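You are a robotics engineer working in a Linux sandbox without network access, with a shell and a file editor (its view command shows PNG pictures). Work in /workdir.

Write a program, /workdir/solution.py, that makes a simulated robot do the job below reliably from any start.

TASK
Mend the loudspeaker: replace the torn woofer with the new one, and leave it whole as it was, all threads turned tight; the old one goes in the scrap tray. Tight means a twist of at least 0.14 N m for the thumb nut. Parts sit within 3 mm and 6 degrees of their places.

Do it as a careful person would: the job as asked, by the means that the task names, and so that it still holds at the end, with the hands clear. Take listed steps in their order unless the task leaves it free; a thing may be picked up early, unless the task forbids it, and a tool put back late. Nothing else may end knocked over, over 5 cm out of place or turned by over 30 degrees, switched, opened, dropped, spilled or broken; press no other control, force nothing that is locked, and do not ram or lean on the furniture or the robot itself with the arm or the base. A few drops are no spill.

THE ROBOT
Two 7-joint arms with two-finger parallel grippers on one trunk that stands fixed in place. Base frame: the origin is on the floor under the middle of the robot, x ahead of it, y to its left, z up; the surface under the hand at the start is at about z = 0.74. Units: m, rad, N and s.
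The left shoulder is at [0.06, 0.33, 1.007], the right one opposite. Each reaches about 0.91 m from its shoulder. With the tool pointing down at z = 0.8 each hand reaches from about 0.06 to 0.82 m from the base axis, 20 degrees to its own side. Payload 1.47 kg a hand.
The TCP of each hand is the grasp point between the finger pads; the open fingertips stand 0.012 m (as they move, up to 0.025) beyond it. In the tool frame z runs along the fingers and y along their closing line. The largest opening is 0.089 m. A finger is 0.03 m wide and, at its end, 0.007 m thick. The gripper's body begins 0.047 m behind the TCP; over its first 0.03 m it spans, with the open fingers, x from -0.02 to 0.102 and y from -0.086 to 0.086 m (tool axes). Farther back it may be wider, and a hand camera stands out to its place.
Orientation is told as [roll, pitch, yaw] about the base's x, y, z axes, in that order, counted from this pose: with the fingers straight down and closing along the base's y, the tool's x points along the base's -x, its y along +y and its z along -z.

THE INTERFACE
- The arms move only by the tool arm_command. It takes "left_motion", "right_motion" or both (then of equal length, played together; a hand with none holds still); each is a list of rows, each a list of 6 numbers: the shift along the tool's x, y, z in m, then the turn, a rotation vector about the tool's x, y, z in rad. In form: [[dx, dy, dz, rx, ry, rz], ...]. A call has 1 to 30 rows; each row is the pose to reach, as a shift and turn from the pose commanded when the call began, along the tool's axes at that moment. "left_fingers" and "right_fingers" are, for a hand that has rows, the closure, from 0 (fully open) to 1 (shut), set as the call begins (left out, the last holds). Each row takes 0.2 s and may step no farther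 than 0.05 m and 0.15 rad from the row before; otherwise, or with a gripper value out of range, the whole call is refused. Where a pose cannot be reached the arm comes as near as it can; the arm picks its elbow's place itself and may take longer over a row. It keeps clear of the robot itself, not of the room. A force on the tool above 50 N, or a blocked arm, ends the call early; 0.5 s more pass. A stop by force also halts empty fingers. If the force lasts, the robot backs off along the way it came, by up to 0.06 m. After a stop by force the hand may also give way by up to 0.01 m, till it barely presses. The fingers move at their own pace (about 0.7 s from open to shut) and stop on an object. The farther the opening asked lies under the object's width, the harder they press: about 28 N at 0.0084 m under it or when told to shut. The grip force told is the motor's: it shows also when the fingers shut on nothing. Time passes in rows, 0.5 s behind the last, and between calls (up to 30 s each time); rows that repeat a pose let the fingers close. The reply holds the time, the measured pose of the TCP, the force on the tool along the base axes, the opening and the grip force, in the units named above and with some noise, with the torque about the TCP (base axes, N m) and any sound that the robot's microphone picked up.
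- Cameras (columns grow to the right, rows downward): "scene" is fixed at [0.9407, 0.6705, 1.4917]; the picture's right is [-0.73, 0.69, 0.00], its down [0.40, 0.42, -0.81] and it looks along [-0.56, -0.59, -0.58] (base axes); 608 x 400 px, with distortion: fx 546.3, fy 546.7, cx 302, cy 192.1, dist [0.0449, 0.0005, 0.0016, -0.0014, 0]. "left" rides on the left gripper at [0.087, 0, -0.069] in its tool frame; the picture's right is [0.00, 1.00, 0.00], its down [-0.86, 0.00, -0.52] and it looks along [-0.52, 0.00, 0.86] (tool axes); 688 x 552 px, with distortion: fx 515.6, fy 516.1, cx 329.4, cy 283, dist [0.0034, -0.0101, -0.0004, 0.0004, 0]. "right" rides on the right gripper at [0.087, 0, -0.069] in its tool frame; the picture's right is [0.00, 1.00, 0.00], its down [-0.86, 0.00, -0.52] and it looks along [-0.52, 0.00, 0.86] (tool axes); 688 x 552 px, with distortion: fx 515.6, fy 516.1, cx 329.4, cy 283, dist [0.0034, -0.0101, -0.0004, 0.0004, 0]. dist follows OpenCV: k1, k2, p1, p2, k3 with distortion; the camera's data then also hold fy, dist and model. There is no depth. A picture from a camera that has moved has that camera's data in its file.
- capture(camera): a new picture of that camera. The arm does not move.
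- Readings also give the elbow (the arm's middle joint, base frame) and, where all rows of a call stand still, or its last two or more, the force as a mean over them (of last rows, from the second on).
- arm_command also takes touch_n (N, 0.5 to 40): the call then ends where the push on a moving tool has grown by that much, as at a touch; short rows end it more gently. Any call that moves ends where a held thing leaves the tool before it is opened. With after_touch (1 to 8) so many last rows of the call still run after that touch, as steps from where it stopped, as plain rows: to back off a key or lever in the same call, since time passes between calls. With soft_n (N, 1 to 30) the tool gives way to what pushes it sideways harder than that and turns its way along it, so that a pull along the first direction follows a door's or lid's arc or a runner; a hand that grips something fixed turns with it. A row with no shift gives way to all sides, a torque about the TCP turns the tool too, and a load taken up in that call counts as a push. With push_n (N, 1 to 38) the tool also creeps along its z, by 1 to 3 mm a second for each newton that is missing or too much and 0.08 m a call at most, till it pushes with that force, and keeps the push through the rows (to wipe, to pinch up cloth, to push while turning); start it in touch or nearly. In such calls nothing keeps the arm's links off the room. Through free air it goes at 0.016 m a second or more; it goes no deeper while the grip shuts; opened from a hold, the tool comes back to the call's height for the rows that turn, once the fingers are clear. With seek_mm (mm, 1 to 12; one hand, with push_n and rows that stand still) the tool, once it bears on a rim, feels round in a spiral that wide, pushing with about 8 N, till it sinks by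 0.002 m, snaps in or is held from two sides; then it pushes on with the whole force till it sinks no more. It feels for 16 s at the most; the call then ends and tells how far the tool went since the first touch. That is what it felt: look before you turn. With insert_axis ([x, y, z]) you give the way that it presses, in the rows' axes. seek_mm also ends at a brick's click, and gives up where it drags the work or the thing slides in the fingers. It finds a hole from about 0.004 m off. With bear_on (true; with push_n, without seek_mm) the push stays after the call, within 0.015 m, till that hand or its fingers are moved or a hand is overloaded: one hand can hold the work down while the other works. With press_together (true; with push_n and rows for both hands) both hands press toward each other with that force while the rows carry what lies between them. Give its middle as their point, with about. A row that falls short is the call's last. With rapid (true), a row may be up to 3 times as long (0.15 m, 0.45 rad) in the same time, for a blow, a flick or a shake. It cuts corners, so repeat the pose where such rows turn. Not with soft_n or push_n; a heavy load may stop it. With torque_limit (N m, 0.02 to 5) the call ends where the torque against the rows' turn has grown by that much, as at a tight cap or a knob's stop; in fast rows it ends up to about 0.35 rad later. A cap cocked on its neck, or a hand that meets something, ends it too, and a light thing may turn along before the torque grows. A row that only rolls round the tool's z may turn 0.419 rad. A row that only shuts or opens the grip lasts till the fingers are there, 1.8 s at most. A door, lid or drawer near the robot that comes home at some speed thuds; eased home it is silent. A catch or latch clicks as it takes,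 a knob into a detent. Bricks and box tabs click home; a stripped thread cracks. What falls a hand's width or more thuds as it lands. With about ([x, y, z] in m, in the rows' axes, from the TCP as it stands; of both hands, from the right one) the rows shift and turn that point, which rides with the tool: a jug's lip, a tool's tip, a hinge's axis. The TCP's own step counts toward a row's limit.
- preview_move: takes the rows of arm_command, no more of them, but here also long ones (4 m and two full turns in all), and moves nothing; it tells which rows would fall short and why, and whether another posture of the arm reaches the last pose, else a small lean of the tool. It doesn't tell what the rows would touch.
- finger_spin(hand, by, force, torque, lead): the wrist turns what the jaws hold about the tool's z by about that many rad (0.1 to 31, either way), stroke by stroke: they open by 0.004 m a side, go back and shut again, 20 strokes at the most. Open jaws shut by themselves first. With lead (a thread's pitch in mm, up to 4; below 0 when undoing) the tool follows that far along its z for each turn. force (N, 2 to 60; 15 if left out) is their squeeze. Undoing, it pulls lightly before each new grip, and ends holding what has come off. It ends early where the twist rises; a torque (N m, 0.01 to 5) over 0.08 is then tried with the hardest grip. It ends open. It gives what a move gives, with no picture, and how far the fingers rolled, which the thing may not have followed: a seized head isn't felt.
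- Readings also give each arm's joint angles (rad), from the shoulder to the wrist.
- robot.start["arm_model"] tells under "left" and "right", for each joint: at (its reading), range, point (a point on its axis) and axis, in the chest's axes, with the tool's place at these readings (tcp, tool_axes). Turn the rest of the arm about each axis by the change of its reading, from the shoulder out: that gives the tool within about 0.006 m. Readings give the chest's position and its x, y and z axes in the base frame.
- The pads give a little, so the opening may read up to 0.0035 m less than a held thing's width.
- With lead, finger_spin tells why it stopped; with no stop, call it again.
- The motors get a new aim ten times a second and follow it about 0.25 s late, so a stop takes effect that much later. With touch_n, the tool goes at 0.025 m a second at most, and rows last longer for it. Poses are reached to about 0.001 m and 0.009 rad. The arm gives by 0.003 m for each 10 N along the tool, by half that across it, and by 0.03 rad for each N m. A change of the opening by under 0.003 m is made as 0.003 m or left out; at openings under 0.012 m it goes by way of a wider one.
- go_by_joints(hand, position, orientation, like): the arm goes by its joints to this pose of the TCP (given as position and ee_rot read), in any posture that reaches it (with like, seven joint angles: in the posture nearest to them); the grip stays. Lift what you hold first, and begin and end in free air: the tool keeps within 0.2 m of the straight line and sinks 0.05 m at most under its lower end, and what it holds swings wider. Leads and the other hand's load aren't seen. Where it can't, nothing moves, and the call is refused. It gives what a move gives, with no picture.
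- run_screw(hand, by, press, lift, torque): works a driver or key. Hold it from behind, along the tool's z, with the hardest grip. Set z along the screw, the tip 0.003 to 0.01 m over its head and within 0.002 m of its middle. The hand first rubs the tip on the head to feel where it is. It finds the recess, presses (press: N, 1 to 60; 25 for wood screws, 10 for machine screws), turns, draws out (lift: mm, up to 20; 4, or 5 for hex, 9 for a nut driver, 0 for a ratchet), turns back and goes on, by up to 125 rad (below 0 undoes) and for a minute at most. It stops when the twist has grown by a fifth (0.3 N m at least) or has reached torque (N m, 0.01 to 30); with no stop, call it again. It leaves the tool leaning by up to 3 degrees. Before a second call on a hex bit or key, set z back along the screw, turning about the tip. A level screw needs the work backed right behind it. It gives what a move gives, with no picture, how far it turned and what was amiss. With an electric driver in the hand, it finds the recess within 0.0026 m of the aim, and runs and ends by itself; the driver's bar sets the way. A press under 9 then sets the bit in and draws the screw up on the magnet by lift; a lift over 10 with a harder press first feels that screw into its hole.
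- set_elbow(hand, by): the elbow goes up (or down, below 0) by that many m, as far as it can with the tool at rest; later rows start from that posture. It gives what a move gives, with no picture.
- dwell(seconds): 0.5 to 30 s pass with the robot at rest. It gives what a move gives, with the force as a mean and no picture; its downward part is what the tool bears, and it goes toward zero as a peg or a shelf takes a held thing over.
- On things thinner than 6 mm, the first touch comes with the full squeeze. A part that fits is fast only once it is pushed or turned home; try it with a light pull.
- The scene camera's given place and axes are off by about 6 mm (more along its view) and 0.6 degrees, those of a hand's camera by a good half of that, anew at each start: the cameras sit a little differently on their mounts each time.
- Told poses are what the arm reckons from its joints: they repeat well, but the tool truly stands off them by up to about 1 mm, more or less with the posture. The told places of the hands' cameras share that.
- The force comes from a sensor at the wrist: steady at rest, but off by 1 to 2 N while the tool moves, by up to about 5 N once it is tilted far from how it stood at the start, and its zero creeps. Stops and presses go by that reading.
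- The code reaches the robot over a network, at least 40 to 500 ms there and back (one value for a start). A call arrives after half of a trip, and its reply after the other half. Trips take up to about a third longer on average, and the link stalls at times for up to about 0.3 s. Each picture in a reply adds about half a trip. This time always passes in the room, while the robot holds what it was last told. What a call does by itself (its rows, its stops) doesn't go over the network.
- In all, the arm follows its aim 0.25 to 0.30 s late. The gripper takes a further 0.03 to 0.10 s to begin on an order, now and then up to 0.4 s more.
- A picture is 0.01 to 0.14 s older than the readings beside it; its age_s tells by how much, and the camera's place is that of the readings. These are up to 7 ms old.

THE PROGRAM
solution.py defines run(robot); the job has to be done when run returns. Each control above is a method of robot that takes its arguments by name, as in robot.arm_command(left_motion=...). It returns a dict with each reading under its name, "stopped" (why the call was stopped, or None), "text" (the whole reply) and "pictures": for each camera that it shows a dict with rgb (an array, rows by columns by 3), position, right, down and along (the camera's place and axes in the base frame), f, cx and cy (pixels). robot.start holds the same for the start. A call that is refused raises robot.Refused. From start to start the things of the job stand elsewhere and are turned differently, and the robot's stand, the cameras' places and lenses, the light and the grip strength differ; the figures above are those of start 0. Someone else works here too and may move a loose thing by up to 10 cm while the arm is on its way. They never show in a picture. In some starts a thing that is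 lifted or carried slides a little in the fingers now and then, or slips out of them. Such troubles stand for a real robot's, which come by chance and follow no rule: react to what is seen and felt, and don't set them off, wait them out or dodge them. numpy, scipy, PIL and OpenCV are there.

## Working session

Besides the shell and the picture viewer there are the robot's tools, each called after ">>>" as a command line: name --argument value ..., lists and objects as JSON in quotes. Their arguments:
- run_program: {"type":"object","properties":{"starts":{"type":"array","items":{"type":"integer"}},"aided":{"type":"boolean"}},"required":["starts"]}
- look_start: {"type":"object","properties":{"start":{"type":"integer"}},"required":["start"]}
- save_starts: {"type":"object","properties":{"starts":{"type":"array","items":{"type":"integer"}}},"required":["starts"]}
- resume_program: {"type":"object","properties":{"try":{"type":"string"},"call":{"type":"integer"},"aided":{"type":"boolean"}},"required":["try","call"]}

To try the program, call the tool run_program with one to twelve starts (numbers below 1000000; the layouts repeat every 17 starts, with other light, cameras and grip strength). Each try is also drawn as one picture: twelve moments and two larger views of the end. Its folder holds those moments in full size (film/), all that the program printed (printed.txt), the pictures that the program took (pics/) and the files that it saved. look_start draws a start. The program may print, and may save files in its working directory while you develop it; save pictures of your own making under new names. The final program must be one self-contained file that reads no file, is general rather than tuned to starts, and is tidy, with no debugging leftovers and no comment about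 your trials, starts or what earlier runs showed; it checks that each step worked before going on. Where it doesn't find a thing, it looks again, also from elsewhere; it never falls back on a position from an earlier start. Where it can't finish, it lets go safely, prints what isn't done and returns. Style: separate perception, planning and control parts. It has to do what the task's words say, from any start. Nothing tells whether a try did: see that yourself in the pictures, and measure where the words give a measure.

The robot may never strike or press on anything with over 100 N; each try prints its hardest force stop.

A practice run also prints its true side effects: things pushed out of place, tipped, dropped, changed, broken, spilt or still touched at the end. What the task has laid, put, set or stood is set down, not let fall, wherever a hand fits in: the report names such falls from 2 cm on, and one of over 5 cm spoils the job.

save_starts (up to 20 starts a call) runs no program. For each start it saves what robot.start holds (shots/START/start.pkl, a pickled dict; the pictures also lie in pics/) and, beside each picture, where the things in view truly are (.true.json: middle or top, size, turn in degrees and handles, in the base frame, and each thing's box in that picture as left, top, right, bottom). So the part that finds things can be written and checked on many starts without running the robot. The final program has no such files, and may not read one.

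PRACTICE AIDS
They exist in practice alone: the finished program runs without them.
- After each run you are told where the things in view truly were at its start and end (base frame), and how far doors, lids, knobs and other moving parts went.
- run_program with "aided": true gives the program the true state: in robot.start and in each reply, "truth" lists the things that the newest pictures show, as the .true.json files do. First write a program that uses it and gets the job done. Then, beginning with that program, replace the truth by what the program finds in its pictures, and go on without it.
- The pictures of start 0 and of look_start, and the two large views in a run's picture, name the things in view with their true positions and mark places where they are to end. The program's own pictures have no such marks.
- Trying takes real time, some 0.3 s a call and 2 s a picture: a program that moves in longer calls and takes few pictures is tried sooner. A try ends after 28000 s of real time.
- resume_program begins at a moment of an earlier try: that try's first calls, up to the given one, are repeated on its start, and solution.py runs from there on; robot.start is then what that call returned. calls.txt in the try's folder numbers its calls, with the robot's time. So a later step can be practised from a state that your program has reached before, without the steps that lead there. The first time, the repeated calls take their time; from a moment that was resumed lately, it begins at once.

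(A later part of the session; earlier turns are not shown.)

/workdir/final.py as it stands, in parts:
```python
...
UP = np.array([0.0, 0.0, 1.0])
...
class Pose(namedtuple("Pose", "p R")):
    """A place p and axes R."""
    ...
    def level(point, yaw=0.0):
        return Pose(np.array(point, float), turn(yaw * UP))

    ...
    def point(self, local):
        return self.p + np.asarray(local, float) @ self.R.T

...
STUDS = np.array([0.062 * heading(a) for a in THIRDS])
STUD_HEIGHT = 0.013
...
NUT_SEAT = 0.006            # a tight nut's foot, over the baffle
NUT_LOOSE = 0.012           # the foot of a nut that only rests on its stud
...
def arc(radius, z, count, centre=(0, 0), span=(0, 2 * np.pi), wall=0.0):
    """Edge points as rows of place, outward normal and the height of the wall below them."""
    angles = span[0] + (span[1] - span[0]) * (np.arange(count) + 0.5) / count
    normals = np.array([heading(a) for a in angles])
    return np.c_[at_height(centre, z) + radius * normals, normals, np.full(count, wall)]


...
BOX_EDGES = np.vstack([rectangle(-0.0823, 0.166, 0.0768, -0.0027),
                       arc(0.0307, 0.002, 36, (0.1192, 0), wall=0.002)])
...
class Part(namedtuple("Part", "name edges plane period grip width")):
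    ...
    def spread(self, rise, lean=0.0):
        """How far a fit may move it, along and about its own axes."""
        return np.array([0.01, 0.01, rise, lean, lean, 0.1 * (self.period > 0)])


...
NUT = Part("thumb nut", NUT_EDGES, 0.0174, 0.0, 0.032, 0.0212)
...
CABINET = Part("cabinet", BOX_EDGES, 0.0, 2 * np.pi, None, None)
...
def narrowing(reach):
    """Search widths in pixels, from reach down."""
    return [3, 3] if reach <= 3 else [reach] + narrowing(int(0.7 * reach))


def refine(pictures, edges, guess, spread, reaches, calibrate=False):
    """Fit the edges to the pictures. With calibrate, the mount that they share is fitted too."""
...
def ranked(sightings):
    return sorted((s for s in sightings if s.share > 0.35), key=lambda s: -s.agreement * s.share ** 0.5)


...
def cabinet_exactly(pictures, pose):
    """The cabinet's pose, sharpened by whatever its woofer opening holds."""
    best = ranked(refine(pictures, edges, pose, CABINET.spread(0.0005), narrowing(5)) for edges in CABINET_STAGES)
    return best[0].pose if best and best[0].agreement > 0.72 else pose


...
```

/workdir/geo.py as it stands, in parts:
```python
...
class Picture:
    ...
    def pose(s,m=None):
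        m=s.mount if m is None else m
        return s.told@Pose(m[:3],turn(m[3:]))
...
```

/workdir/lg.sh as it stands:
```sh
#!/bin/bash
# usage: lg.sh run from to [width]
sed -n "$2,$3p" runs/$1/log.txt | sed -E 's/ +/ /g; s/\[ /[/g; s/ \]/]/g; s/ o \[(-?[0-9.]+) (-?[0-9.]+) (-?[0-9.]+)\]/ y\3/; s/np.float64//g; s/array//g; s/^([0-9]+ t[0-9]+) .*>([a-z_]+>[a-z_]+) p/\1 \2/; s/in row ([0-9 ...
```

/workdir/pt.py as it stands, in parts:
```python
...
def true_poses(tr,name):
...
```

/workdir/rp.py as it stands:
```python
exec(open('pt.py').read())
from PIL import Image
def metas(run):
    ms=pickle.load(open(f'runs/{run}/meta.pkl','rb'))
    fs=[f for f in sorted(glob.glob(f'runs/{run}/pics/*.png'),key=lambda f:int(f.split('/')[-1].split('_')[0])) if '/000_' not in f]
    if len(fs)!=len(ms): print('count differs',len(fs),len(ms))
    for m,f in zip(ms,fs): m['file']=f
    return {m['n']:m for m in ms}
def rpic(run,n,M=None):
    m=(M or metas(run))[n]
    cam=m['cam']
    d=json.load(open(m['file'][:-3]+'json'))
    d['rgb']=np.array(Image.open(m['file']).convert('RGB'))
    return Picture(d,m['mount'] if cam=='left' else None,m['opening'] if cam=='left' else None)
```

```bash
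cd /workdir && ./lg.sh 008_start15 35 114 150 | grep -v "pic " ; echo ......; ./lg.sh 008_start15 831 900 150 | grep -v "pic "
```

```text
== STEP draw_near []
31 t95 two_views>view [0.715 0.2578 0.9799] y1.726 F [0. 0.4 -0.1] Mz 0.0 w 0.0887 q7 -1.206 
33 t100 two_views>view [0.7143 0.2499 0.9797] y-1.953 F [-0.2 0.3 -0.2] Mz -0.01 w 0.0887 q7 1.297 
 # recognise ('cabinet', 'p [0.7149 0.2531 0.8624] y -135.4 tilt 0.0 | err mm [0.7 -0.1 0.4] true yaw -136.0 tilt 0', 0.92)
 # cabinet_exactly ('p [0.7149 0.2532 0.8622] y -135.4 tilt 0.0 | err mm [0.7 0.1 0.2] true yaw -136.0 tilt 0', [0.9, 0.72, 0.58])
35 t108 slide_cabinet>close_on [0.7155 0.2524 0.9803] y-1.7 F [-0.2 0.2 -0.3] Mz 0.01 w 0.0335 q7 1.536 
36 t109 slide_cabinet>close_on [0.7153 0.2532 0.9585] y-1.7 F [-0.2 -0.1 0.1] Mz 0.0 w 0.0335 q7 1.532 
38 t110 close_on>settle [0.7158 0.2528 0.9433] y-1.7 F [0. 0.1 0.3] Mz 0.0 w 0.0335 q7 1.531 
39 t111 close_on>settle [0.7146 0.2531 0.9424] y-1.709 F [-0.2 0.1 -0.1] Mz 0.0 w 0.0335 q7 1.524 
40 t112 close_on>settle [0.7147 0.2532 0.9426] y-1.709 F [-0.1 0.2 -0.2] Mz 0.0 w 0.0335 q7 1.522 
41 t114 close_on>feel [0.7148 0.2534 0.9179] y-1.709 F [-0.1 0.2 -0.1] Mz 0.0 w 0.0335 q7 1.52 
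42 t115 close_on>settle [0.7149 0.2535 0.9182] y-1.709 F [-0.21 0.22 -0.07] Mz 0.0 w 0.0335 q7 1.52 
43 t117 grip>fingers [0.7145 0.2535 0.9182] y-1.709 F [-1.37 0.35 0.21] Mz -0.02 w 0.0227 q7 1.52 
 # close_on ('guard', 'moved', ([-0. , -0.1, -0.1]))
44 t120 draw_near>slide_cabinet p [0.6846 0.2622 0.9184] y-1.698 F [12. 3.8 -0.3] Mz 0.1 w 0.0227 q7 1.524 
45 t121 draw_near>slide_cabinet p [0.6847 0.2621 0.9184] y-1.7 F [4. 4.6 -0.2] Mz 0.07 w 0.0227 q7 1.522 
46 t123 slide_cabinet>fingers [0.6847 0.2622 0.9185] y-1.7 F [-0.04 0.18 -0.24] Mz 0.0 w 0.0333 q7 1.522 
47 t124 two_views>view [0.6837 0.2575 0.9792] y-1.709 F [-0.2 0. -0.6] Mz -0.01 w 0.0333 q7 1.524 
48 t125 two_views>view [0.6819 0.2541 0.9817] y-1.956 F [-0.1 0.2 -0.2] Mz 0.0 w 0.0887 q7 1.286 
50 t130 two_views>view [0.6831 0.2616 0.9813] y1.726 F [-0.2 0.3 -0.4] Mz 0.0 w 0.0887 q7 -1.206 
 # recognise ('cabinet', 'p [0.6856 0.2621 0.8623] y -130.1 tilt 0.0 | err mm [0.6 -1. 0.3] true yaw -130.0 tilt 0', 0.95)
 # cabinet_exactly ('p [0.6855 0.2622 0.8621] y -130.0 tilt 0.0 | err mm [0.5 -0.9 0.1] true yaw -130.0 tilt 0', [0.91, 0.73, 0.61])
== STEP take_off_nut [0]
 # recognise ('cabinet', 'p [0.6856 0.2621 0.8623] y -130.1 tilt 0.0 | err mm [0.6 -1. 0.3] true yaw -130.0 tilt 0', 0.95)
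 # cabinet_exactly ('p [0.6855 0.2622 0.8621] y -130.0 tilt 0.0 | err mm [0.5 -0.9 0.1] true yaw -130.0 tilt 0', [0.91, 0.73, 0.61])
 # nut_on_stud ('p [0.6453 0.2146 0.8681] y 0.0 tilt 0.0 | err mm [0.3 -0.4 0.1] true yaw -130.0 tilt 0', (([-0.3, -0.1, 5.8]), 0.87))
52 t144 undo>take_hold [0.6456 0.2151 0.9807] y0.267 F [-0.2 0.4 -0.3] Mz -0.01 w 0.0275 q7 -2.512 
53 t145 undo>take_hold [0.6457 0.2148 0.9363] y0.267 F [-0.2 0. -0.2] Mz 0.0 w 0.0275 q7 -2.496 
54 t146 take_hold>settle [0.6454 0.2149 0.9257] y0.267 F [-0.1 0. -0.2] Mz -0.01 w 0.0275 q7 -2.492 
55 t147 take_hold>settle [0.6456 0.2147 0.925] y0.267 F [-0.2 0.2 0.] Mz 0.0 w 0.0275 q7 -2.491 
56 t148 take_hold>zero_the_sensor [0.6456 0.2147 0.925] y0.267 F [-0.17 0.04 -0.05] Mz 0.0 w 0.0275 q7 -2.491 
57 t150 take_hold>feel [0.6451 0.2147 0.9044] y0.267 F [0. 0. 0.] Mz 0.0 w 0.0275 q7 -2.482 
58 t151 take_hold>settle [0.6453 0.2145 0.9048] y0.267 F [-0.13 -0.06 -0.05] Mz 0.0 w 0.0275 q7 -2.482 
59 t153 grip>fingers [0.6453 0.2145 0.9048] y0.267 F [-0.1 -0.08 0.02] Mz 0.01 w 0.0205 q7 -2.482 
60 t157 undo>stroke [0.6451 0.2145 0.9055] y-0.557 F [0.39 0.17 -6.21] Mz 0.02 w 0.0205 q7 2.684 
61 t158 regrip>fingers [0.6452 0.2144 0.9057] y-0.557 F [-0.5 0.19 -0.76] Mz 0.0 w 0.0275 q7 2.684 
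62 t163 undo>regrip [0.6457 0.2147 0.905] y0.265 F [-0.2 0. -0.1] Mz 0.0 w 0.0275 q7 -2.496 
63 t164 grip>fingers [0.6457 0.2148 0.9053] y0.267 F [-0.36 0.39 0.17] Mz 0.01 w 0.0208 q7 -2.496 
64 t168 undo>stroke [0.6455 0.2142 0.9059] y-0.557 F [1.35 -0.49 -5.52] Mz 0.01 w 0.0208 q7 2.663 
65 t170 regrip>fingers [0.6456 0.2142 0.906] y-0.559 F [-0.4 0.22 -0.38] Mz 0.0 w 0.0275 q7 2.662 
66 t175 undo>regrip [0.6458 0.2144 0.905] y0.269 F [-0.1 0. 0.1] Mz 0.0 w 0.0275 q7 -2.512 
67 t177 grip>fingers [0.6458 0.2146 0.9052] y0.269 F [-0.3 0.34 0.24] Mz 0.01 w 0.0208 q7 -2.51 
68 t181 undo>stroke [0.6456 0.2141 0.9058] y-0.555 F [1.32 -0.35 -5.04] Mz 0.01 w 0.0208 q7 2.649 
69 t183 regrip>fingers [0.6457 0.2141 0.9059] y-0.557 F [-0.54 0.15 -0.26] Mz 0.0 w 0.0275 q7 2.649 
70 t187 undo>regrip [0.6454 0.2145 0.9051] y0.263 F [0. 0.3 0.3] Mz 0.0 w 0.0275 q7 -2.527 
71 t189 grip>fingers [0.6453 0.2145 0.9052] y0.265 F [-0.32 0.49 0.4] Mz 0.0 w 0.0208 q7 -2.525 
72 t193 undo>stroke [0.6453 0.2145 0.9056] y-0.555 F [-2.08 0.49 -5.3] Mz 0.01 w 0.0208 q7 2.642 
73 t195 regrip>fingers [0.6454 0.2145 0.9058] y-0.557 F [-0.6 0.31 -0.39] Mz 0.0 w 0.0275 q7 2.642 
74 t200 undo>regrip [0.6455 0.2144 0.906] y0.267 F [-0.2 0. 0.1] Mz 0.0 w 0.0275 q7 -2.527 
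75 t201 grip>fingers [0.6454 0.2145 0.9061] y0.267 F [-0.44 0.42 0.22] Mz 0.0 w 0.0208 q7 -2.527 
76 t205 undo>stroke [0.6452 0.2144 0.9064] y-0.56 F [1.41 0.51 -6.1] Mz 0.02 w 0.0208 q7 2.635 
77 t206 regrip>fingers [0.6454 0.2144 0.9066] y-0.56 F [-0.56 0.31 -0.62] Mz 0.0 w 0.0275 q7 2.634 
78 t211 undo>regrip [0.6457 0.2146 0.9063] y0.269 F [-0.1 0.1 0.1] Mz 0.0 w 0.0275 q7 -2.532 
79 t212 grip>fingers [0.6456 0.2146 0.9065] y0.269 F [-0.23 0.32 0.21] Mz -0.01 w 0.0208 q7 -2.532 
80 t216 undo>stroke [0.6456 0.2143 0.9071] y-0.56 F [1.16 -0.63 -6.] Mz 0.03 w 0.0208 q7 2.632 
81 t218 regrip>fingers [0.6457 0.2142 0.9074] y-0.56 F [-0.46 0.15 -0.49] Mz -0.01 w 0.0275 q7 2.63 
82 t223 undo>regrip [0.6457 0.2144 0.9077] y0.267 F [-0.4 0.4 0.2] Mz 0.0 w 0.0275 q7 -2.538 
83 t224 grip>fingers [0.6456 0.2149 0.908] y0.267 F [-0.76 0.94 0.3] Mz -0.01 w 0.0208 q7 -2.538 
84 t228 undo>stroke [0.6454 0.2147 0.9113] y-0.559 F [-0.24 0.32 -0.17] Mz 0.0 w 0.0208 q7 2.634 
85 t230 lift_off>feel [0.6453 0.2146 0.915] y-0.559 F [-0.5 0.5 -0.4] Mz -0.01 w 0.0208 q7 2.634 
86 t231 park_nut>carry_nut [0.6452 0.2146 0.9146] y-0.559 F [-0.2 0.4 -0.3] Mz -0.01 w 0.0208 q7 2.634 
87 t232 park_nut>carry_nut [0.6046 0.228 0.9138] y-1.028 F [-0.2 0.1 -0.3] Mz 0.0 w 0.0208 q7 2.194 
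88 t233 park_nut>carry_nut [0.6048 0.2279 0.9027] y-1.026 F [0. 0.2 -0.2] Mz 0.01 w 0.0208 q7 2.192 
89 t236 lower_on>feel [0.6055 0.2277 0.8963] y-1.026 F [0. 0.5 0.5] Mz 0.0 w 0.0208 q7 2.19 STOP row 10 (left hand): the force on the tool changed by 
90 t237 let_go>fingers [0.6055 0.2277 0.8963] y-1.026 F [-0.27 0.39 0.22] Mz -0.01 w 0.0295 q7 2.19 
91 t239 park_nut>let_go [0.6045 0.2277 0.9313] y-1.026 F [-0.1 0.1 -0.2] Mz -0.01 w 0.0295 q7 2.204 
92 t240 two_views>view [0.6047 0.2283 0.9803] y-1.026 F [0. 0.4 -0.1] Mz -0.01 w 0.0295 q7 2.218 
93 t242 two_views>view [0.6838 0.2596 0.9805] y-1.951 F [-0.3 0.4 0.4] Mz -0.01 w 0.0887 q7 1.229 
95 t247 two_views>view [0.6838 0.2666 0.9804] y1.731 F [-0.1 0.4 0.1] Mz -0.01 w 0.0885 q7 -1.258 
 # recognise ('cabinet', 'p [0.6857 0.2624 0.8623] y -130.0 tilt 0.0 | err mm [0.7 -0.8 0.3] true yaw -130.0 tilt 0', 0.96)
 # cabinet_exactly ('p [0.6856 0.2625 0.8622] y -130.0 tilt 0.0 | err mm [0.6 -0.7 0.2] true yaw -130.0 tilt 0', [0.91, 0.76, 0.64])
 # nut_on_stud ('[(([0.605, 0.229, 0.862]), -130.0, 0), (([0.747, 0.251, 0.868]), -130.0, 0), (([0.664, 0.321, 0.868]), -130.0, 0)]', None)
 # recognise ('first thumb nut', 'p [0.6063 0.2285 0.8621] y -58.8 tilt 0.4 | err mm [1.3 -0.5 0.1] true yaw -130.0 tilt 0', 0.88)
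......
== STEP push_back []
 # recognise ('cabinet', 'p [0.6858 0.2622 0.8623] y -129.9 tilt 0.0 | err mm [0.8 -1. 0.3] true yaw -130.0 tilt 0', 0.92)
 # cabinet_exactly ('p [0.6863 0.2627 0.8621] y -129.9 tilt 0.0 | err mm [1.3 -0.5 0.1] true yaw -130.0 tilt 0', [0.9, 0.7, 0.56])
678 t1435 slide_cabinet>close_on [0.6857 0.2628 0.9801] y-1.888 F [-0.3 -0.1 0.2] Mz -0.02 w 0.0335 q7 1.403 
679 t1436 slide_cabinet>close_on [0.6855 0.2631 0.9582] y-1.892 F [-0.1 0. 0.1] Mz -0.02 w 0.0335 q7 1.401 
681 t1437 close_on>settle [0.686 0.2632 0.9424] y-1.892 F [-0.2 -0.2 0.3] Mz -0.01 w 0.0335 q7 1.403 
682 t1438 close_on>settle [0.6872 0.2622 0.9439] y-1.892 F [-0.2 -0.1 0.2] Mz -0.01 w 0.0335 q7 1.405 
683 t1439 close_on>settle [0.6858 0.2632 0.9425] y-1.892 F [-0.1 -0.2 0.] Mz -0.02 w 0.0335 q7 1.403 
684 t1440 close_on>settle [0.687 0.263 0.9429] y-1.892 F [0.1 -0.2 0.] Mz -0.01 w 0.0335 q7 1.403 
685 t1441 close_on>settle [0.6865 0.2625 0.9427] y-1.892 F [-0.4 -0.2 0.1] Mz -0.01 w 0.0335 q7 1.398 
686 t1444 close_on>feel [0.6865 0.2627 0.9179] y-1.892 F [-0.2 -0.2 0.1] Mz -0.01 w 0.0335 q7 1.4 
687 t1445 close_on>settle [0.6866 0.2626 0.9182] y-1.892 F [-0.3 -0.14 0.12] Mz -0.01 w 0.0335 q7 1.4 
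688 t1446 grip>fingers [0.6861 0.2628 0.9182] y-1.892 F [-0.8 0.03 0.39] Mz -0.02 w 0.0227 q7 1.4 
 # close_on ('guard', 'moved', ([0.2, 0.1, -0.1]))
689 t1449 push_back>slide_cabinet p [0.7116 0.2489 0.9261] y-1.896 F [-19.5 -1.7 13.4] Mz -0.02 w 0.0232 q7 1.41 
690 t1450 push_back>slide_cabinet p [0.7106 0.2499 0.9257] y-1.894 F [-18. -1.2 12.6] Mz -0.02 w 0.0232 q7 1.41 
691 t1452 slide_cabinet>fingers [0.7052 0.2566 0.9204] y-1.887 F [-8.44 4.89 -1.4] Mz -0.05 w 0.0352 q7 1.408 
692 t1454 two_views>view [0.7123 0.2536 0.9779] y-1.888 F [-0.3 0.2 0.1] Mz -0.01 w 0.0335 q7 1.403 
693 t1455 two_views>view [0.7139 0.2494 0.98] y-1.96 F [-0.1 0. 0.1] Mz -0.02 w 0.0887 q7 1.346 
695 t1460 two_views>view [0.7149 0.2572 0.9797] y1.718 F [-0.7 -0.4 -0.1] Mz -0.01 w 0.0887 q7 -1.164 
 # recognise ('cabinet', 'p [0.6933 0.2633 0.8623] y -130.8 tilt 0.0 | err mm [0.7 -0.4 0.3] true yaw -131.0 tilt 0', 0.92)
697 t1465 two_views>view [0.6934 0.2671 0.9805] y1.73 F [-0.4 -0.2 0.4] Mz -0.01 w 0.0887 q7 -1.136 
699 t1470 two_views>view [0.6924 0.2602 0.9804] y-1.948 F [-0.1 -0.4 0.1] Mz -0.01 w 0.0887 q7 1.337 
 # recognise ('cabinet', 'p [0.6933 0.2635 0.8626] y -130.8 tilt 0.0 | err mm [0.7 -0.2 0.6] true yaw -131.0 tilt 0', 0.94)
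 # cabinet_exactly ('p [0.6937 0.2639 0.8623] y -130.8 tilt 0.0 | err mm [1.1 0.2 0.3] true yaw -131.0 tilt 0', [0.91, 0.7, 0.56])
701 t1475 slide_cabinet>close_on [0.694 0.2632 0.9805] y-2.039 F [-0.2 -0.1 -0.1] Mz -0.01 w 0.0335 q7 1.244 
702 t1476 slide_cabinet>close_on [0.6937 0.2644 0.9582] y-2.039 F [-0.3 -0.2 0.3] Mz -0.01 w 0.0335 q7 1.244 
704 t1478 close_on>settle [0.6942 0.2639 0.9432] y-2.049 F [-0.4 -0.4 0.5] Mz -0.01 w 0.0335 q7 1.25 
705 t1479 close_on>settle [0.694 0.2652 0.9426] y-2.039 F [-0.3 -0.1 -0.1] Mz -0.02 w 0.0335 q7 1.257 
706 t1480 close_on>settle [0.6939 0.2641 0.9433] y-2.047 F [-0.6 -0.2 -0.1] Mz -0.01 w 0.0335 q7 1.25 
707 t1482 close_on>feel [0.6936 0.2637 0.9184] y-2.047 F [-0.3 -0.4 0.] Mz -0.01 w 0.0335 q7 1.253 
708 t1483 close_on>settle [0.6935 0.2637 0.9183] y-2.047 F [-0.26 -0.06 0.07] Mz -0.01 w 0.0335 q7 1.253 
709 t1484 close_on>settle [0.6935 0.2637 0.9182] y-2.047 F [-0.2 0. -0.1] Mz -0.01 w 0.0335 q7 1.253 
710 t1485 close_on>settle [0.6947 0.2649 0.9186] y-2.038 F [-0.2 -0.1 -0.1] Mz -0.02 w 0.0335 q7 1.258 
711 t1486 close_on>settle [0.6933 0.2652 0.917] y-2.038 F [-0.1 -0.1 0.1] Mz -0.01 w 0.0335 q7 1.258 
712 t1487 close_on>settle [0.6943 0.264 0.9184] y-2.047 F [-0.2 -0.4 0.1] Mz -0.01 w 0.0335 q7 1.251 
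713 t1488 grip>fingers [0.6932 0.2645 0.9184] y-2.046 F [-2.56 0.36 0.75] Mz 0.09 w 0.0227 q7 1.255 
 # close_on ('guard', 'moved', ([0.2, 0.4, -0.1]))
714 t1491 push_back>slide_cabinet p [0.7117 0.25 0.9258] y-2.052 F [-19.8 0.1 13.] Mz -0.03 w 0.0232 q7 1.262 
715 t1492 push_back>slide_cabinet p [0.7104 0.251 0.9254] y-2.052 F [-18. 0.3 12.7] Mz -0.04 w 0.0232 q7 1.258 
716 t1494 slide_cabinet>fingers [0.7051 0.258 0.9195] y-2.045 F [-8.03 4.62 -2.69] Mz -0.05 w 0.0348 q7 1.262 
717 t1496 two_views>view [0.7132 0.2542 0.978] y-2.049 F [0.2 0. -0.3] Mz -0.01 w 0.0335 q7 1.251 
718 t1497 two_views>view [0.7127 0.2493 0.9809] y-1.958 F [-0.2 -0.1 0.] Mz -0.01 w 0.0887 q7 1.344 
720 t1502 two_views>view [0.7139 0.2569 0.9812] y1.726 F [-0.5 -0.2 -0.4] Mz -0.02 w 0.0887 q7 -1.157 
 # recognise ('cabinet', 'p [0.6934 0.2632 0.8623] y -130.9 tilt 0.0 | err mm [0.8 -0.5 0.3] true yaw -131.0 tilt 0', 0.91)
722 t1507 two_views>view [0.6923 0.2666 0.9815] y1.734 F [-0.1 0.1 -0.1] Mz -0.01 w 0.0887 q7 -1.133 
724 t1512 two_views>view [0.6915 0.2594 0.9812] y-1.948 F [-0.4 0. 0.] Mz -0.01 w 0.0887 q7 1.337 
 # recognise ('cabinet', 'p [0.6933 0.2633 0.8624] y -130.9 tilt 0.0 | err mm [0.8 -0.4 0.4] true yaw -131.0 tilt 0', 0.93)
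 # cabinet_exactly ('p [0.6938 0.2638 0.8621] y -130.9 tilt 0.0 | err mm [1.2 0.1 0.1] true yaw -131.0 tilt 0', [0.9, 0.71, 0.57])
726 t1517 slide_cabinet>close_on [0.6928 0.2639 0.9813] y-2.028 F [-0.1 0. -0.1] Mz -0.01 w 0.0335 q7 1.251 
727 t1519 slide_cabinet>close_on [0.6927 0.2635 0.9592] y-2.028 F [-0.2 0. 0.] Mz -0.01 w 0.0335 q7 1.253 
729 t1520 close_on>settle [0.6934 0.2644 0.9455] y-2.019 F [-0.1 0.1 0.4] Mz 0.0 w 0.0335 q7 1.26 
730 t1521 close_on>settle [0.694 0.2637 0.9423] y-2.02 F [-0.1 0. 0.] Mz -0.02 w 0.0335 q7 1.267 
731 t1522 close_on>settle [0.694 0.2636 0.9431] y-2.019 F [-0.4 -0.1 -0.1] Mz -0.01 w 0.0335 q7 1.265 
732 t1524 close_on>feel [0.694 0.2635 0.9177] y-2.019 F [0. -0.1 0.3] Mz -0.01 w 0.0335 q7 1.283 
733 t1525 close_on>settle [0.694 0.2635 0.918] y-2.019 F [-0.16 -0.07 0.05] Mz -0.01 w 0.0335 q7 1.283 
734 t1526 close_on>settle [0.6936 0.2643 0.9179] y-2.021 F [-0.2 0. 0.1] Mz -0.01 w 0.0335 q7 1.278 
735 t1528 grip>fingers [0.6935 0.2645 0.9181] y-2.019 F [-0.37 -0.02 0.26] Mz 0.0 w 0.0227 q7 1.276 
 # close_on ('guard', 'moved', ([0.1, 0.3, -0.]))
```

```bash
cd /workdir && cat lay.py; python3 lay.py; ./lg.sh 008_start13 35 62 150 | grep -v "pic "
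```

```text
import pickle,json,glob
import numpy as np
np.set_printoptions(precision=3,suppress=True)
def layout(i):
    T={}
    for f in glob.glob(f'shots/{i}/pics/*.true.json'):
        for t in json.load(open(f))['things']:
            if 'centre' in t: T[t['name']]=t
            elif t['name'] not in T: t['centre']=t['top']; T[t['name']]=t
    t=T['speaker cabinet']; a=np.radians(t['yaw']); c=np.array(t['centre'][:2])-0.042*np.array([np.cos(a),np.sin(a)])
    return T,c
if __name__=='__main__':
  for i in range(17):
    T,c=layout(i)
    g=lambda n:(T[n]['centre'][:2],T[n]['yaw']) if n in T else None
    d=lambda p:round(float(np.hypot(p[0]-.06,p[1]-.33)),3)
    dr=lambda p:round(float(np.hypot(p[0]-.06,p[1]+.33)),3)
    print(i,'axis',c,T['speaker cabinet']['yaw'],d(c),dr(c),'| new',g('new woofer'),d(T['new woofer']['centre']),'| scrap',g('scrap tray'),d(T['scrap tray']['centre']),dr(T['scrap tray']['centre']), set(T)-{'speaker cabinet','new woofer','scrap tray','wire guard','thumb nut','torn woofer','blue spares tray'} or '')
0 axis [0.618 0.169] -78.0 0.581 0.749 | new ([0.425, 0.396], -119.0) 0.371 | scrap ([0.516, -0.178], -69.0) 0.683 0.481 
1 axis [0.518 0.092] -127.0 0.517 0.623 | new ([0.429, 0.358], -93.0) 0.37 | scrap ([0.413, -0.266], -78.0) 0.693 0.359 
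2 axis [0.536 0.224] -103.0 0.488 0.731 | new ([0.572, 0.431], -90.0) 0.522 | scrap ([0.542, -0.094], -79.0) 0.642 0.537 
3 axis [0.553 0.118] -79.0 0.537 0.666 | new ([0.525, 0.349], -111.0) 0.465 | scrap ([0.566, -0.199], -83.0) 0.732 0.523 
4 axis [0.522 0.21 ] -113.0 0.478 0.711 | new ([0.507, 0.42], -96.0) 0.456 | scrap ([0.541, -0.144], -113.0) 0.675 0.516 
5 axis [0.6   0.129] -76.0 0.576 0.708 | new ([0.428, 0.401], -74.0) 0.375 | scrap ([0.392, -0.197], -128.0) 0.623 0.358 
6 axis [0.577 0.134] -140.0 0.553 0.695 | new ([0.523, 0.391], -119.0) 0.467 | scrap ([0.458, -0.178], -94.0) 0.645 0.426 
7 axis [0.623 0.201] -116.0 0.578 0.774 | new ([0.325, 0.321], -83.0) 0.265 | scrap ([0.341, -0.163], -63.0) 0.567 0.327 
8 axis [0.636 0.073] -71.0 0.631 0.703 | new ([0.489, 0.369], -109.0) 0.431 | scrap ([0.412, -0.243], -87.0) 0.672 0.363 
9 axis [0.497 0.103] -115.0 0.492 0.615 | new ([0.441, 0.366], -85.0) 0.383 | scrap ([0.425, -0.256], -85.0) 0.69 0.372 
10 axis [0.355 0.111] -60.0 0.367 0.531 | new ([0.355, 0.341], -102.0) 0.295 | scrap ([0.364, -0.213], -87.0) 0.622 0.326 
11 axis [0.606 0.19 ] -108.0 0.564 0.754 | new ([0.522, 0.446], -99.0) 0.476 | scrap ([0.558, -0.136], -86.0) 0.682 0.534 
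12 axis [0.618 0.067] -108.0 0.617 0.685 | new ([0.455, 0.317], -109.0) 0.395 | scrap ([0.5, -0.247], -92.0) 0.726 0.448 
13 axis [0.609 0.072] -84.0 0.606 0.68 | new ([0.538, 0.304], -64.0) 0.479 | scrap ([0.646, -0.276], -105.0) 0.843 0.588 
14 axis [0.558 0.185] -69.0 0.519 0.717 | new ([0.441, 0.467], -70.0) 0.405 | scrap ([0.43, -0.188], -101.0) 0.637 0.396 
15 axis [0.714 0.253] -136.0 0.659 0.876 | new ([0.48, 0.474], -88.0) 0.444 | scrap ([0.579, -0.061], -58.0) 0.65 0.585 
16 axis [0.53  0.173] -92.0 0.496 0.689 | new ([0.463, 0.379], -71.0) 0.406 | scrap ([0.575, -0.179], -88.0) 0.724 0.537 
== STEP draw_near []
31 t101 two_views>view [0.6079 0.0744 0.9807] y1.405 F [-0.1 -0.2 -0.1] Mz 0.01 w 0.0889 q7 -1.131 
33 t108 two_views>view [0.6052 0.069 0.9795] y-2.276 F [-0.1 -0.2 0.] Mz 0.01 w 0.0889 q7 1.353 
 # recognise ('cabinet', 'p [0.608 0.0715 0.8626] y -83.8 tilt 0.0 | err mm [-0.6 -0.3 0.6] true yaw -84.0 tilt 0', 0.94)
 # cabinet_exactly ('p [0.6079 0.0716 0.8625] y -83.7 tilt 0.0 | err mm [-0.7 -0.1 0.5] true yaw -84.0 tilt 0', [0.91, 0.71, 0.62])
== STEP take_off_nut [0]
 # recognise ('cabinet', 'p [0.608 0.0715 0.8626] y -83.8 tilt 0.0 | err mm [-0.6 -0.3 0.6] true yaw -84.0 tilt 0', 0.94)
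 # cabinet_exactly ('p [0.6079 0.0716 0.8625] y -83.7 tilt 0.0 | err mm [-0.7 -0.1 0.5] true yaw -84.0 tilt 0', [0.91, 0.71, 0.62])
 # nut_on_stud ('[(([0.615, 0.01 , 0.868]), -84.0, 0), (([0.658, 0.109, 0.868]), -84.0, 0), (([0.551, 0.097, 0.868]), -84.0, 0)]', None)
 # recognise ('first thumb nut', 'p [0.6145 0.0099 0.8687] y 0.0 tilt 0.0 | err mm [-0.5 -0.1 0.7] true yaw -84.0 tilt 0', 0.85)
35 t121 pick>close_on [0.6146 0.0106 0.9803] y2.62 F [0.1 -0.2 0.1] Mz -0.01 w 0.0289 q7 0.112 
36 t122 pick>close_on [0.6143 0.0111 0.9404] y2.622 F [0. -0.2 0.1] Mz 0.0 w 0.0289 q7 0.138 
38 t124 close_on>settle [0.6153 0.0102 0.9258] y2.62 F [-0.1 -0.3 0.4] Mz 0.0 w 0.0289 q7 0.141 
39 t125 close_on>settle [0.615 0.0103 0.9253] y2.62 F [0.1 -0.2 -0.1] Mz 0.0 w 0.0289 q7 0.141 
40 t127 close_on>settle [0.6149 0.0096 0.925] y2.621 F [0. -0.3 -0.3] Mz 0.01 w 0.0289 q7 0.138 
41 t128 close_on>settle [0.6149 0.0093 0.9264] y2.62 F [0.2 0. 0.] Mz 0.01 w 0.0289 q7 0.141 
42 t129 close_on>settle [0.6141 0.0101 0.9253] y2.62 F [0.2 -0.7 -0.2] Mz -0.01 w 0.0289 q7 0.141 
43 t131 close_on>feel [0.6147 0.0101 0.9128] y2.622 F [0. -0.2 0.6] Mz 0.01 w 0.0289 q7 0.145 STOP row 6 (left hand): the force on the tool changed by
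TROUBLE 43 the fingers met something on the way to the first thumb nut
44 t133 two_views>view [0.6146 0.0105 0.9802] y2.613 F [0. -0.4 -0.6] Mz 0.0 w 0.0289 q7 0.113 
45 t136 two_views>view [0.6056 0.0685 0.9806] y-2.286 F [0. -0.4 0.1] Mz 0.0 w 0.0885 q7 1.344 
47 t141 two_views>view [0.6091 0.0754 0.9803] y1.393 F [0.4 0. 0.] Mz 0.01 w 0.0885 q7 -1.147 
 # recognise ('cabinet', 'p [0.6077 0.0715 0.8624] y -83.8 tilt 0.0 | err mm [-1. -0.3 0.4] true yaw -84.0 tilt 0', 0.94)
```

```bash
cd /workdir && cat > t14.py <<'E'
exec(open('rp.py').read())
run='008_start15'
M=metas(run); ns=[n for n in M if 'look_at_cabinet' in M[n]['where']]
ims=[]
for a,b in zip(ns[::2],ns[1::2]):
    if a>680: break
    pics=[rpic(run,n,M) for n in (a,b)]
    cab=true_poses(M[a]['truth'],'speaker cabinet')[0][0]
    c0=refine(pics,BOX_EDGES,cab,CABINET.spread(0.0005),narrowing(8)).pose
    c=cabinet_exactly(pics,c0)
    out=[]
    for s in c0.point(STUDS):
        guesses=[Pose.level(s+f*UP) for f in (NUT_SEAT,NUT_LOOSE)]
        f=ranked(refine(pics,NUT.edges,g,NUT.spread(0.003),narrowing(8)) for g in guesses)[0]
        g=refine(pics,arc(0.0021,STUD_HEIGHT,16),Pose.level(s),np.array([0.002,0.002,0.0003,0,0,0]),narrowing(4))
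        out.append('N%.2f %s'%(f.agreement,(1000*(f.pose.p-s)).round(1)) if f.agreement>0.7 else 'n%.2f S%.2f %s'%(f.agreement,g.agreement,(1000*(g.pose.p-s)).round(1)[:2]))
    print(a,M[a]['where'][:12],c0.p[:2],(1000*(c.p-c0.p)).round(1)[:2],out)
E
python3 t14.py
```

```text
32 draw_near>lo [0.7149 0.2531] [0.  0.1] ['N0.89 [-0.5 -0.1  5.6]', 'N0.88 [0.2 0.2 5.8]', 'N0.86 [-0.4  0.5  5.4]']
49 draw_near>lo [0.6856 0.2621] [-0.   0.1] ['N0.87 [-0.3 -0.   5.9]', 'N0.87 [-0.   0.2  6.1]', 'N0.86 [-0.3  0.3  5.7]']
94 ake_off_nut> [0.6857 0.2624] [-0.1  0.1] ['n0.13 S0.73 [-0.  -0.1]', 'N0.85 [-0.   0.2  6.2]', 'N0.83 [-0.3  0.2  5.8]']
146 ake_off_nut> [0.6855 0.2624] [-0.   0.1] ['n0.12 S0.69 [-0.1 -0.1]', 'n0.08 S0.63 [0.3 0.2]', 'N0.84 [-0.2  0.2  5.8]']
196 ake_off_nut> [0.6854 0.2625] [-0.  -0.5] ['n0.14 S0.63 [-0.2 -0. ]', 'n0.13 S0.58 [0.3 0.2]', 'n0.10 S0.60 [0.1 0.5]']
206 take_off_gua [0.6855 0.2628] [-0.1 -0.6] ['n0.15 S0.59 [-0.1 -0.1]', 'n0.14 S0.62 [0.2 0.2]', 'n0.09 S0.60 [0.  0.4]']
274 fit>look_at_ [0.6856 0.2626] [-0.  0.] ['n0.11 S0.94 [-0.1  0. ]', 'n0.06 S0.95 [0.1 0.1]', 'n0.04 S0.75 [-0.   0.2]']
304 fit>look_at_ [0.6856 0.2625] [0.5 0.3] ['n0.12 S0.92 [-0.1 -0. ]', 'n0.03 S0.96 [0.1 0.1]', 'n-0.02 S0.63 [-0.   0.4]']
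333 fit>look_at_ [0.6857 0.2625] [0.6 0.2] ['n0.10 S0.76 [ 0.  -0.2]', 'n0.17 S0.59 [0.2 0.2]', 'n0.11 S0.67 [-0.   0.3]']
363 put_on_nut>l [0.6857 0.2624] [0.4 0.5] ['N0.90 [-0.4  0.  11.1]', 'n0.15 S0.59 [0.3 0.2]', 'n0.10 S0.58 [0.1 0.5]']
387 put_on_nut>l [0.6858 0.2624] [0.5 0.5] ['N0.89 [-0.4  0.  10.4]', 'n0.11 S0.69 [0.3 0.1]', 'n0.11 S0.59 [-0.3  0.4]']
404 put_on_nut>l [0.6857 0.2622] [0.4 0.5] ['N0.87 [-0.4 -0.   9.7]', 'n0.11 S0.66 [0.3 0.2]', 'n0.10 S0.70 [-0.   0.3]']
451 put_on_nut>l [0.6857 0.2624] [0.4 0.5] ['N0.88 [-0.5 -0.1  5.7]', 'n0.17 S0.61 [0.2 0.2]', 'n0.08 S0.66 [-0.1  0.5]']
481 put_on_nut>l [0.686  0.2622] [0.4 0.5] ['N0.88 [-0.4 -0.   5.9]', 'N0.84 [-0.1  0.1 11.3]', 'n0.13 S0.67 [-0.   0.4]']
501 put_on_nut>l [0.686  0.2622] [0.4 0.4] ['N0.87 [-0.2  0.1  6.2]', 'N0.90 [-0.1  0.1 10.8]', 'n0.11 S0.69 [0.  0.2]']
523 put_on_nut>l [0.6859 0.2623] [0.4 0.4] ['N0.86 [-0.3 -0.   5.8]', 'N0.91 [-0.   0.   9.8]', 'n0.09 S0.65 [0.2 0.4]']
567 put_on_nut>l [0.6859 0.2623] [0.4 0.5] ['N0.87 [-0.3 -0.   5.9]', 'N0.85 [0.  0.1 6. ]', 'n0.11 S0.71 [-0.1  0.4]']
598 put_on_nut>l [0.686  0.2624] [0.4 0.4] ['N0.89 [-0.3 -0.   6.1]', 'N0.85 [-0.1  0.1  6.3]', 'N0.88 [-0.4  0.1 11. ]']
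614 put_on_nut>l [0.686  0.2622] [0.4 0.5] ['N0.88 [-0.3  0.   6. ]', 'N0.86 [-0.1  0.2  6.2]', 'N0.87 [-0.4  0.1 10.3]']
634 put_on_nut>l [0.6859 0.2622] [0.4 0.5] ['N0.85 [-0.5 -0.1  5.7]', 'N0.86 [0.  0.1 6. ]', 'N0.85 [-0.4  0.3  9.5]']
675 put_on_nut>l [0.6858 0.2622] [0.5 0.5] ['N0.85 [-0.4 -0.   5.8]', 'N0.85 [0.  0.1 6. ]', 'N0.87 [-0.3  0.3  5.6]']
```

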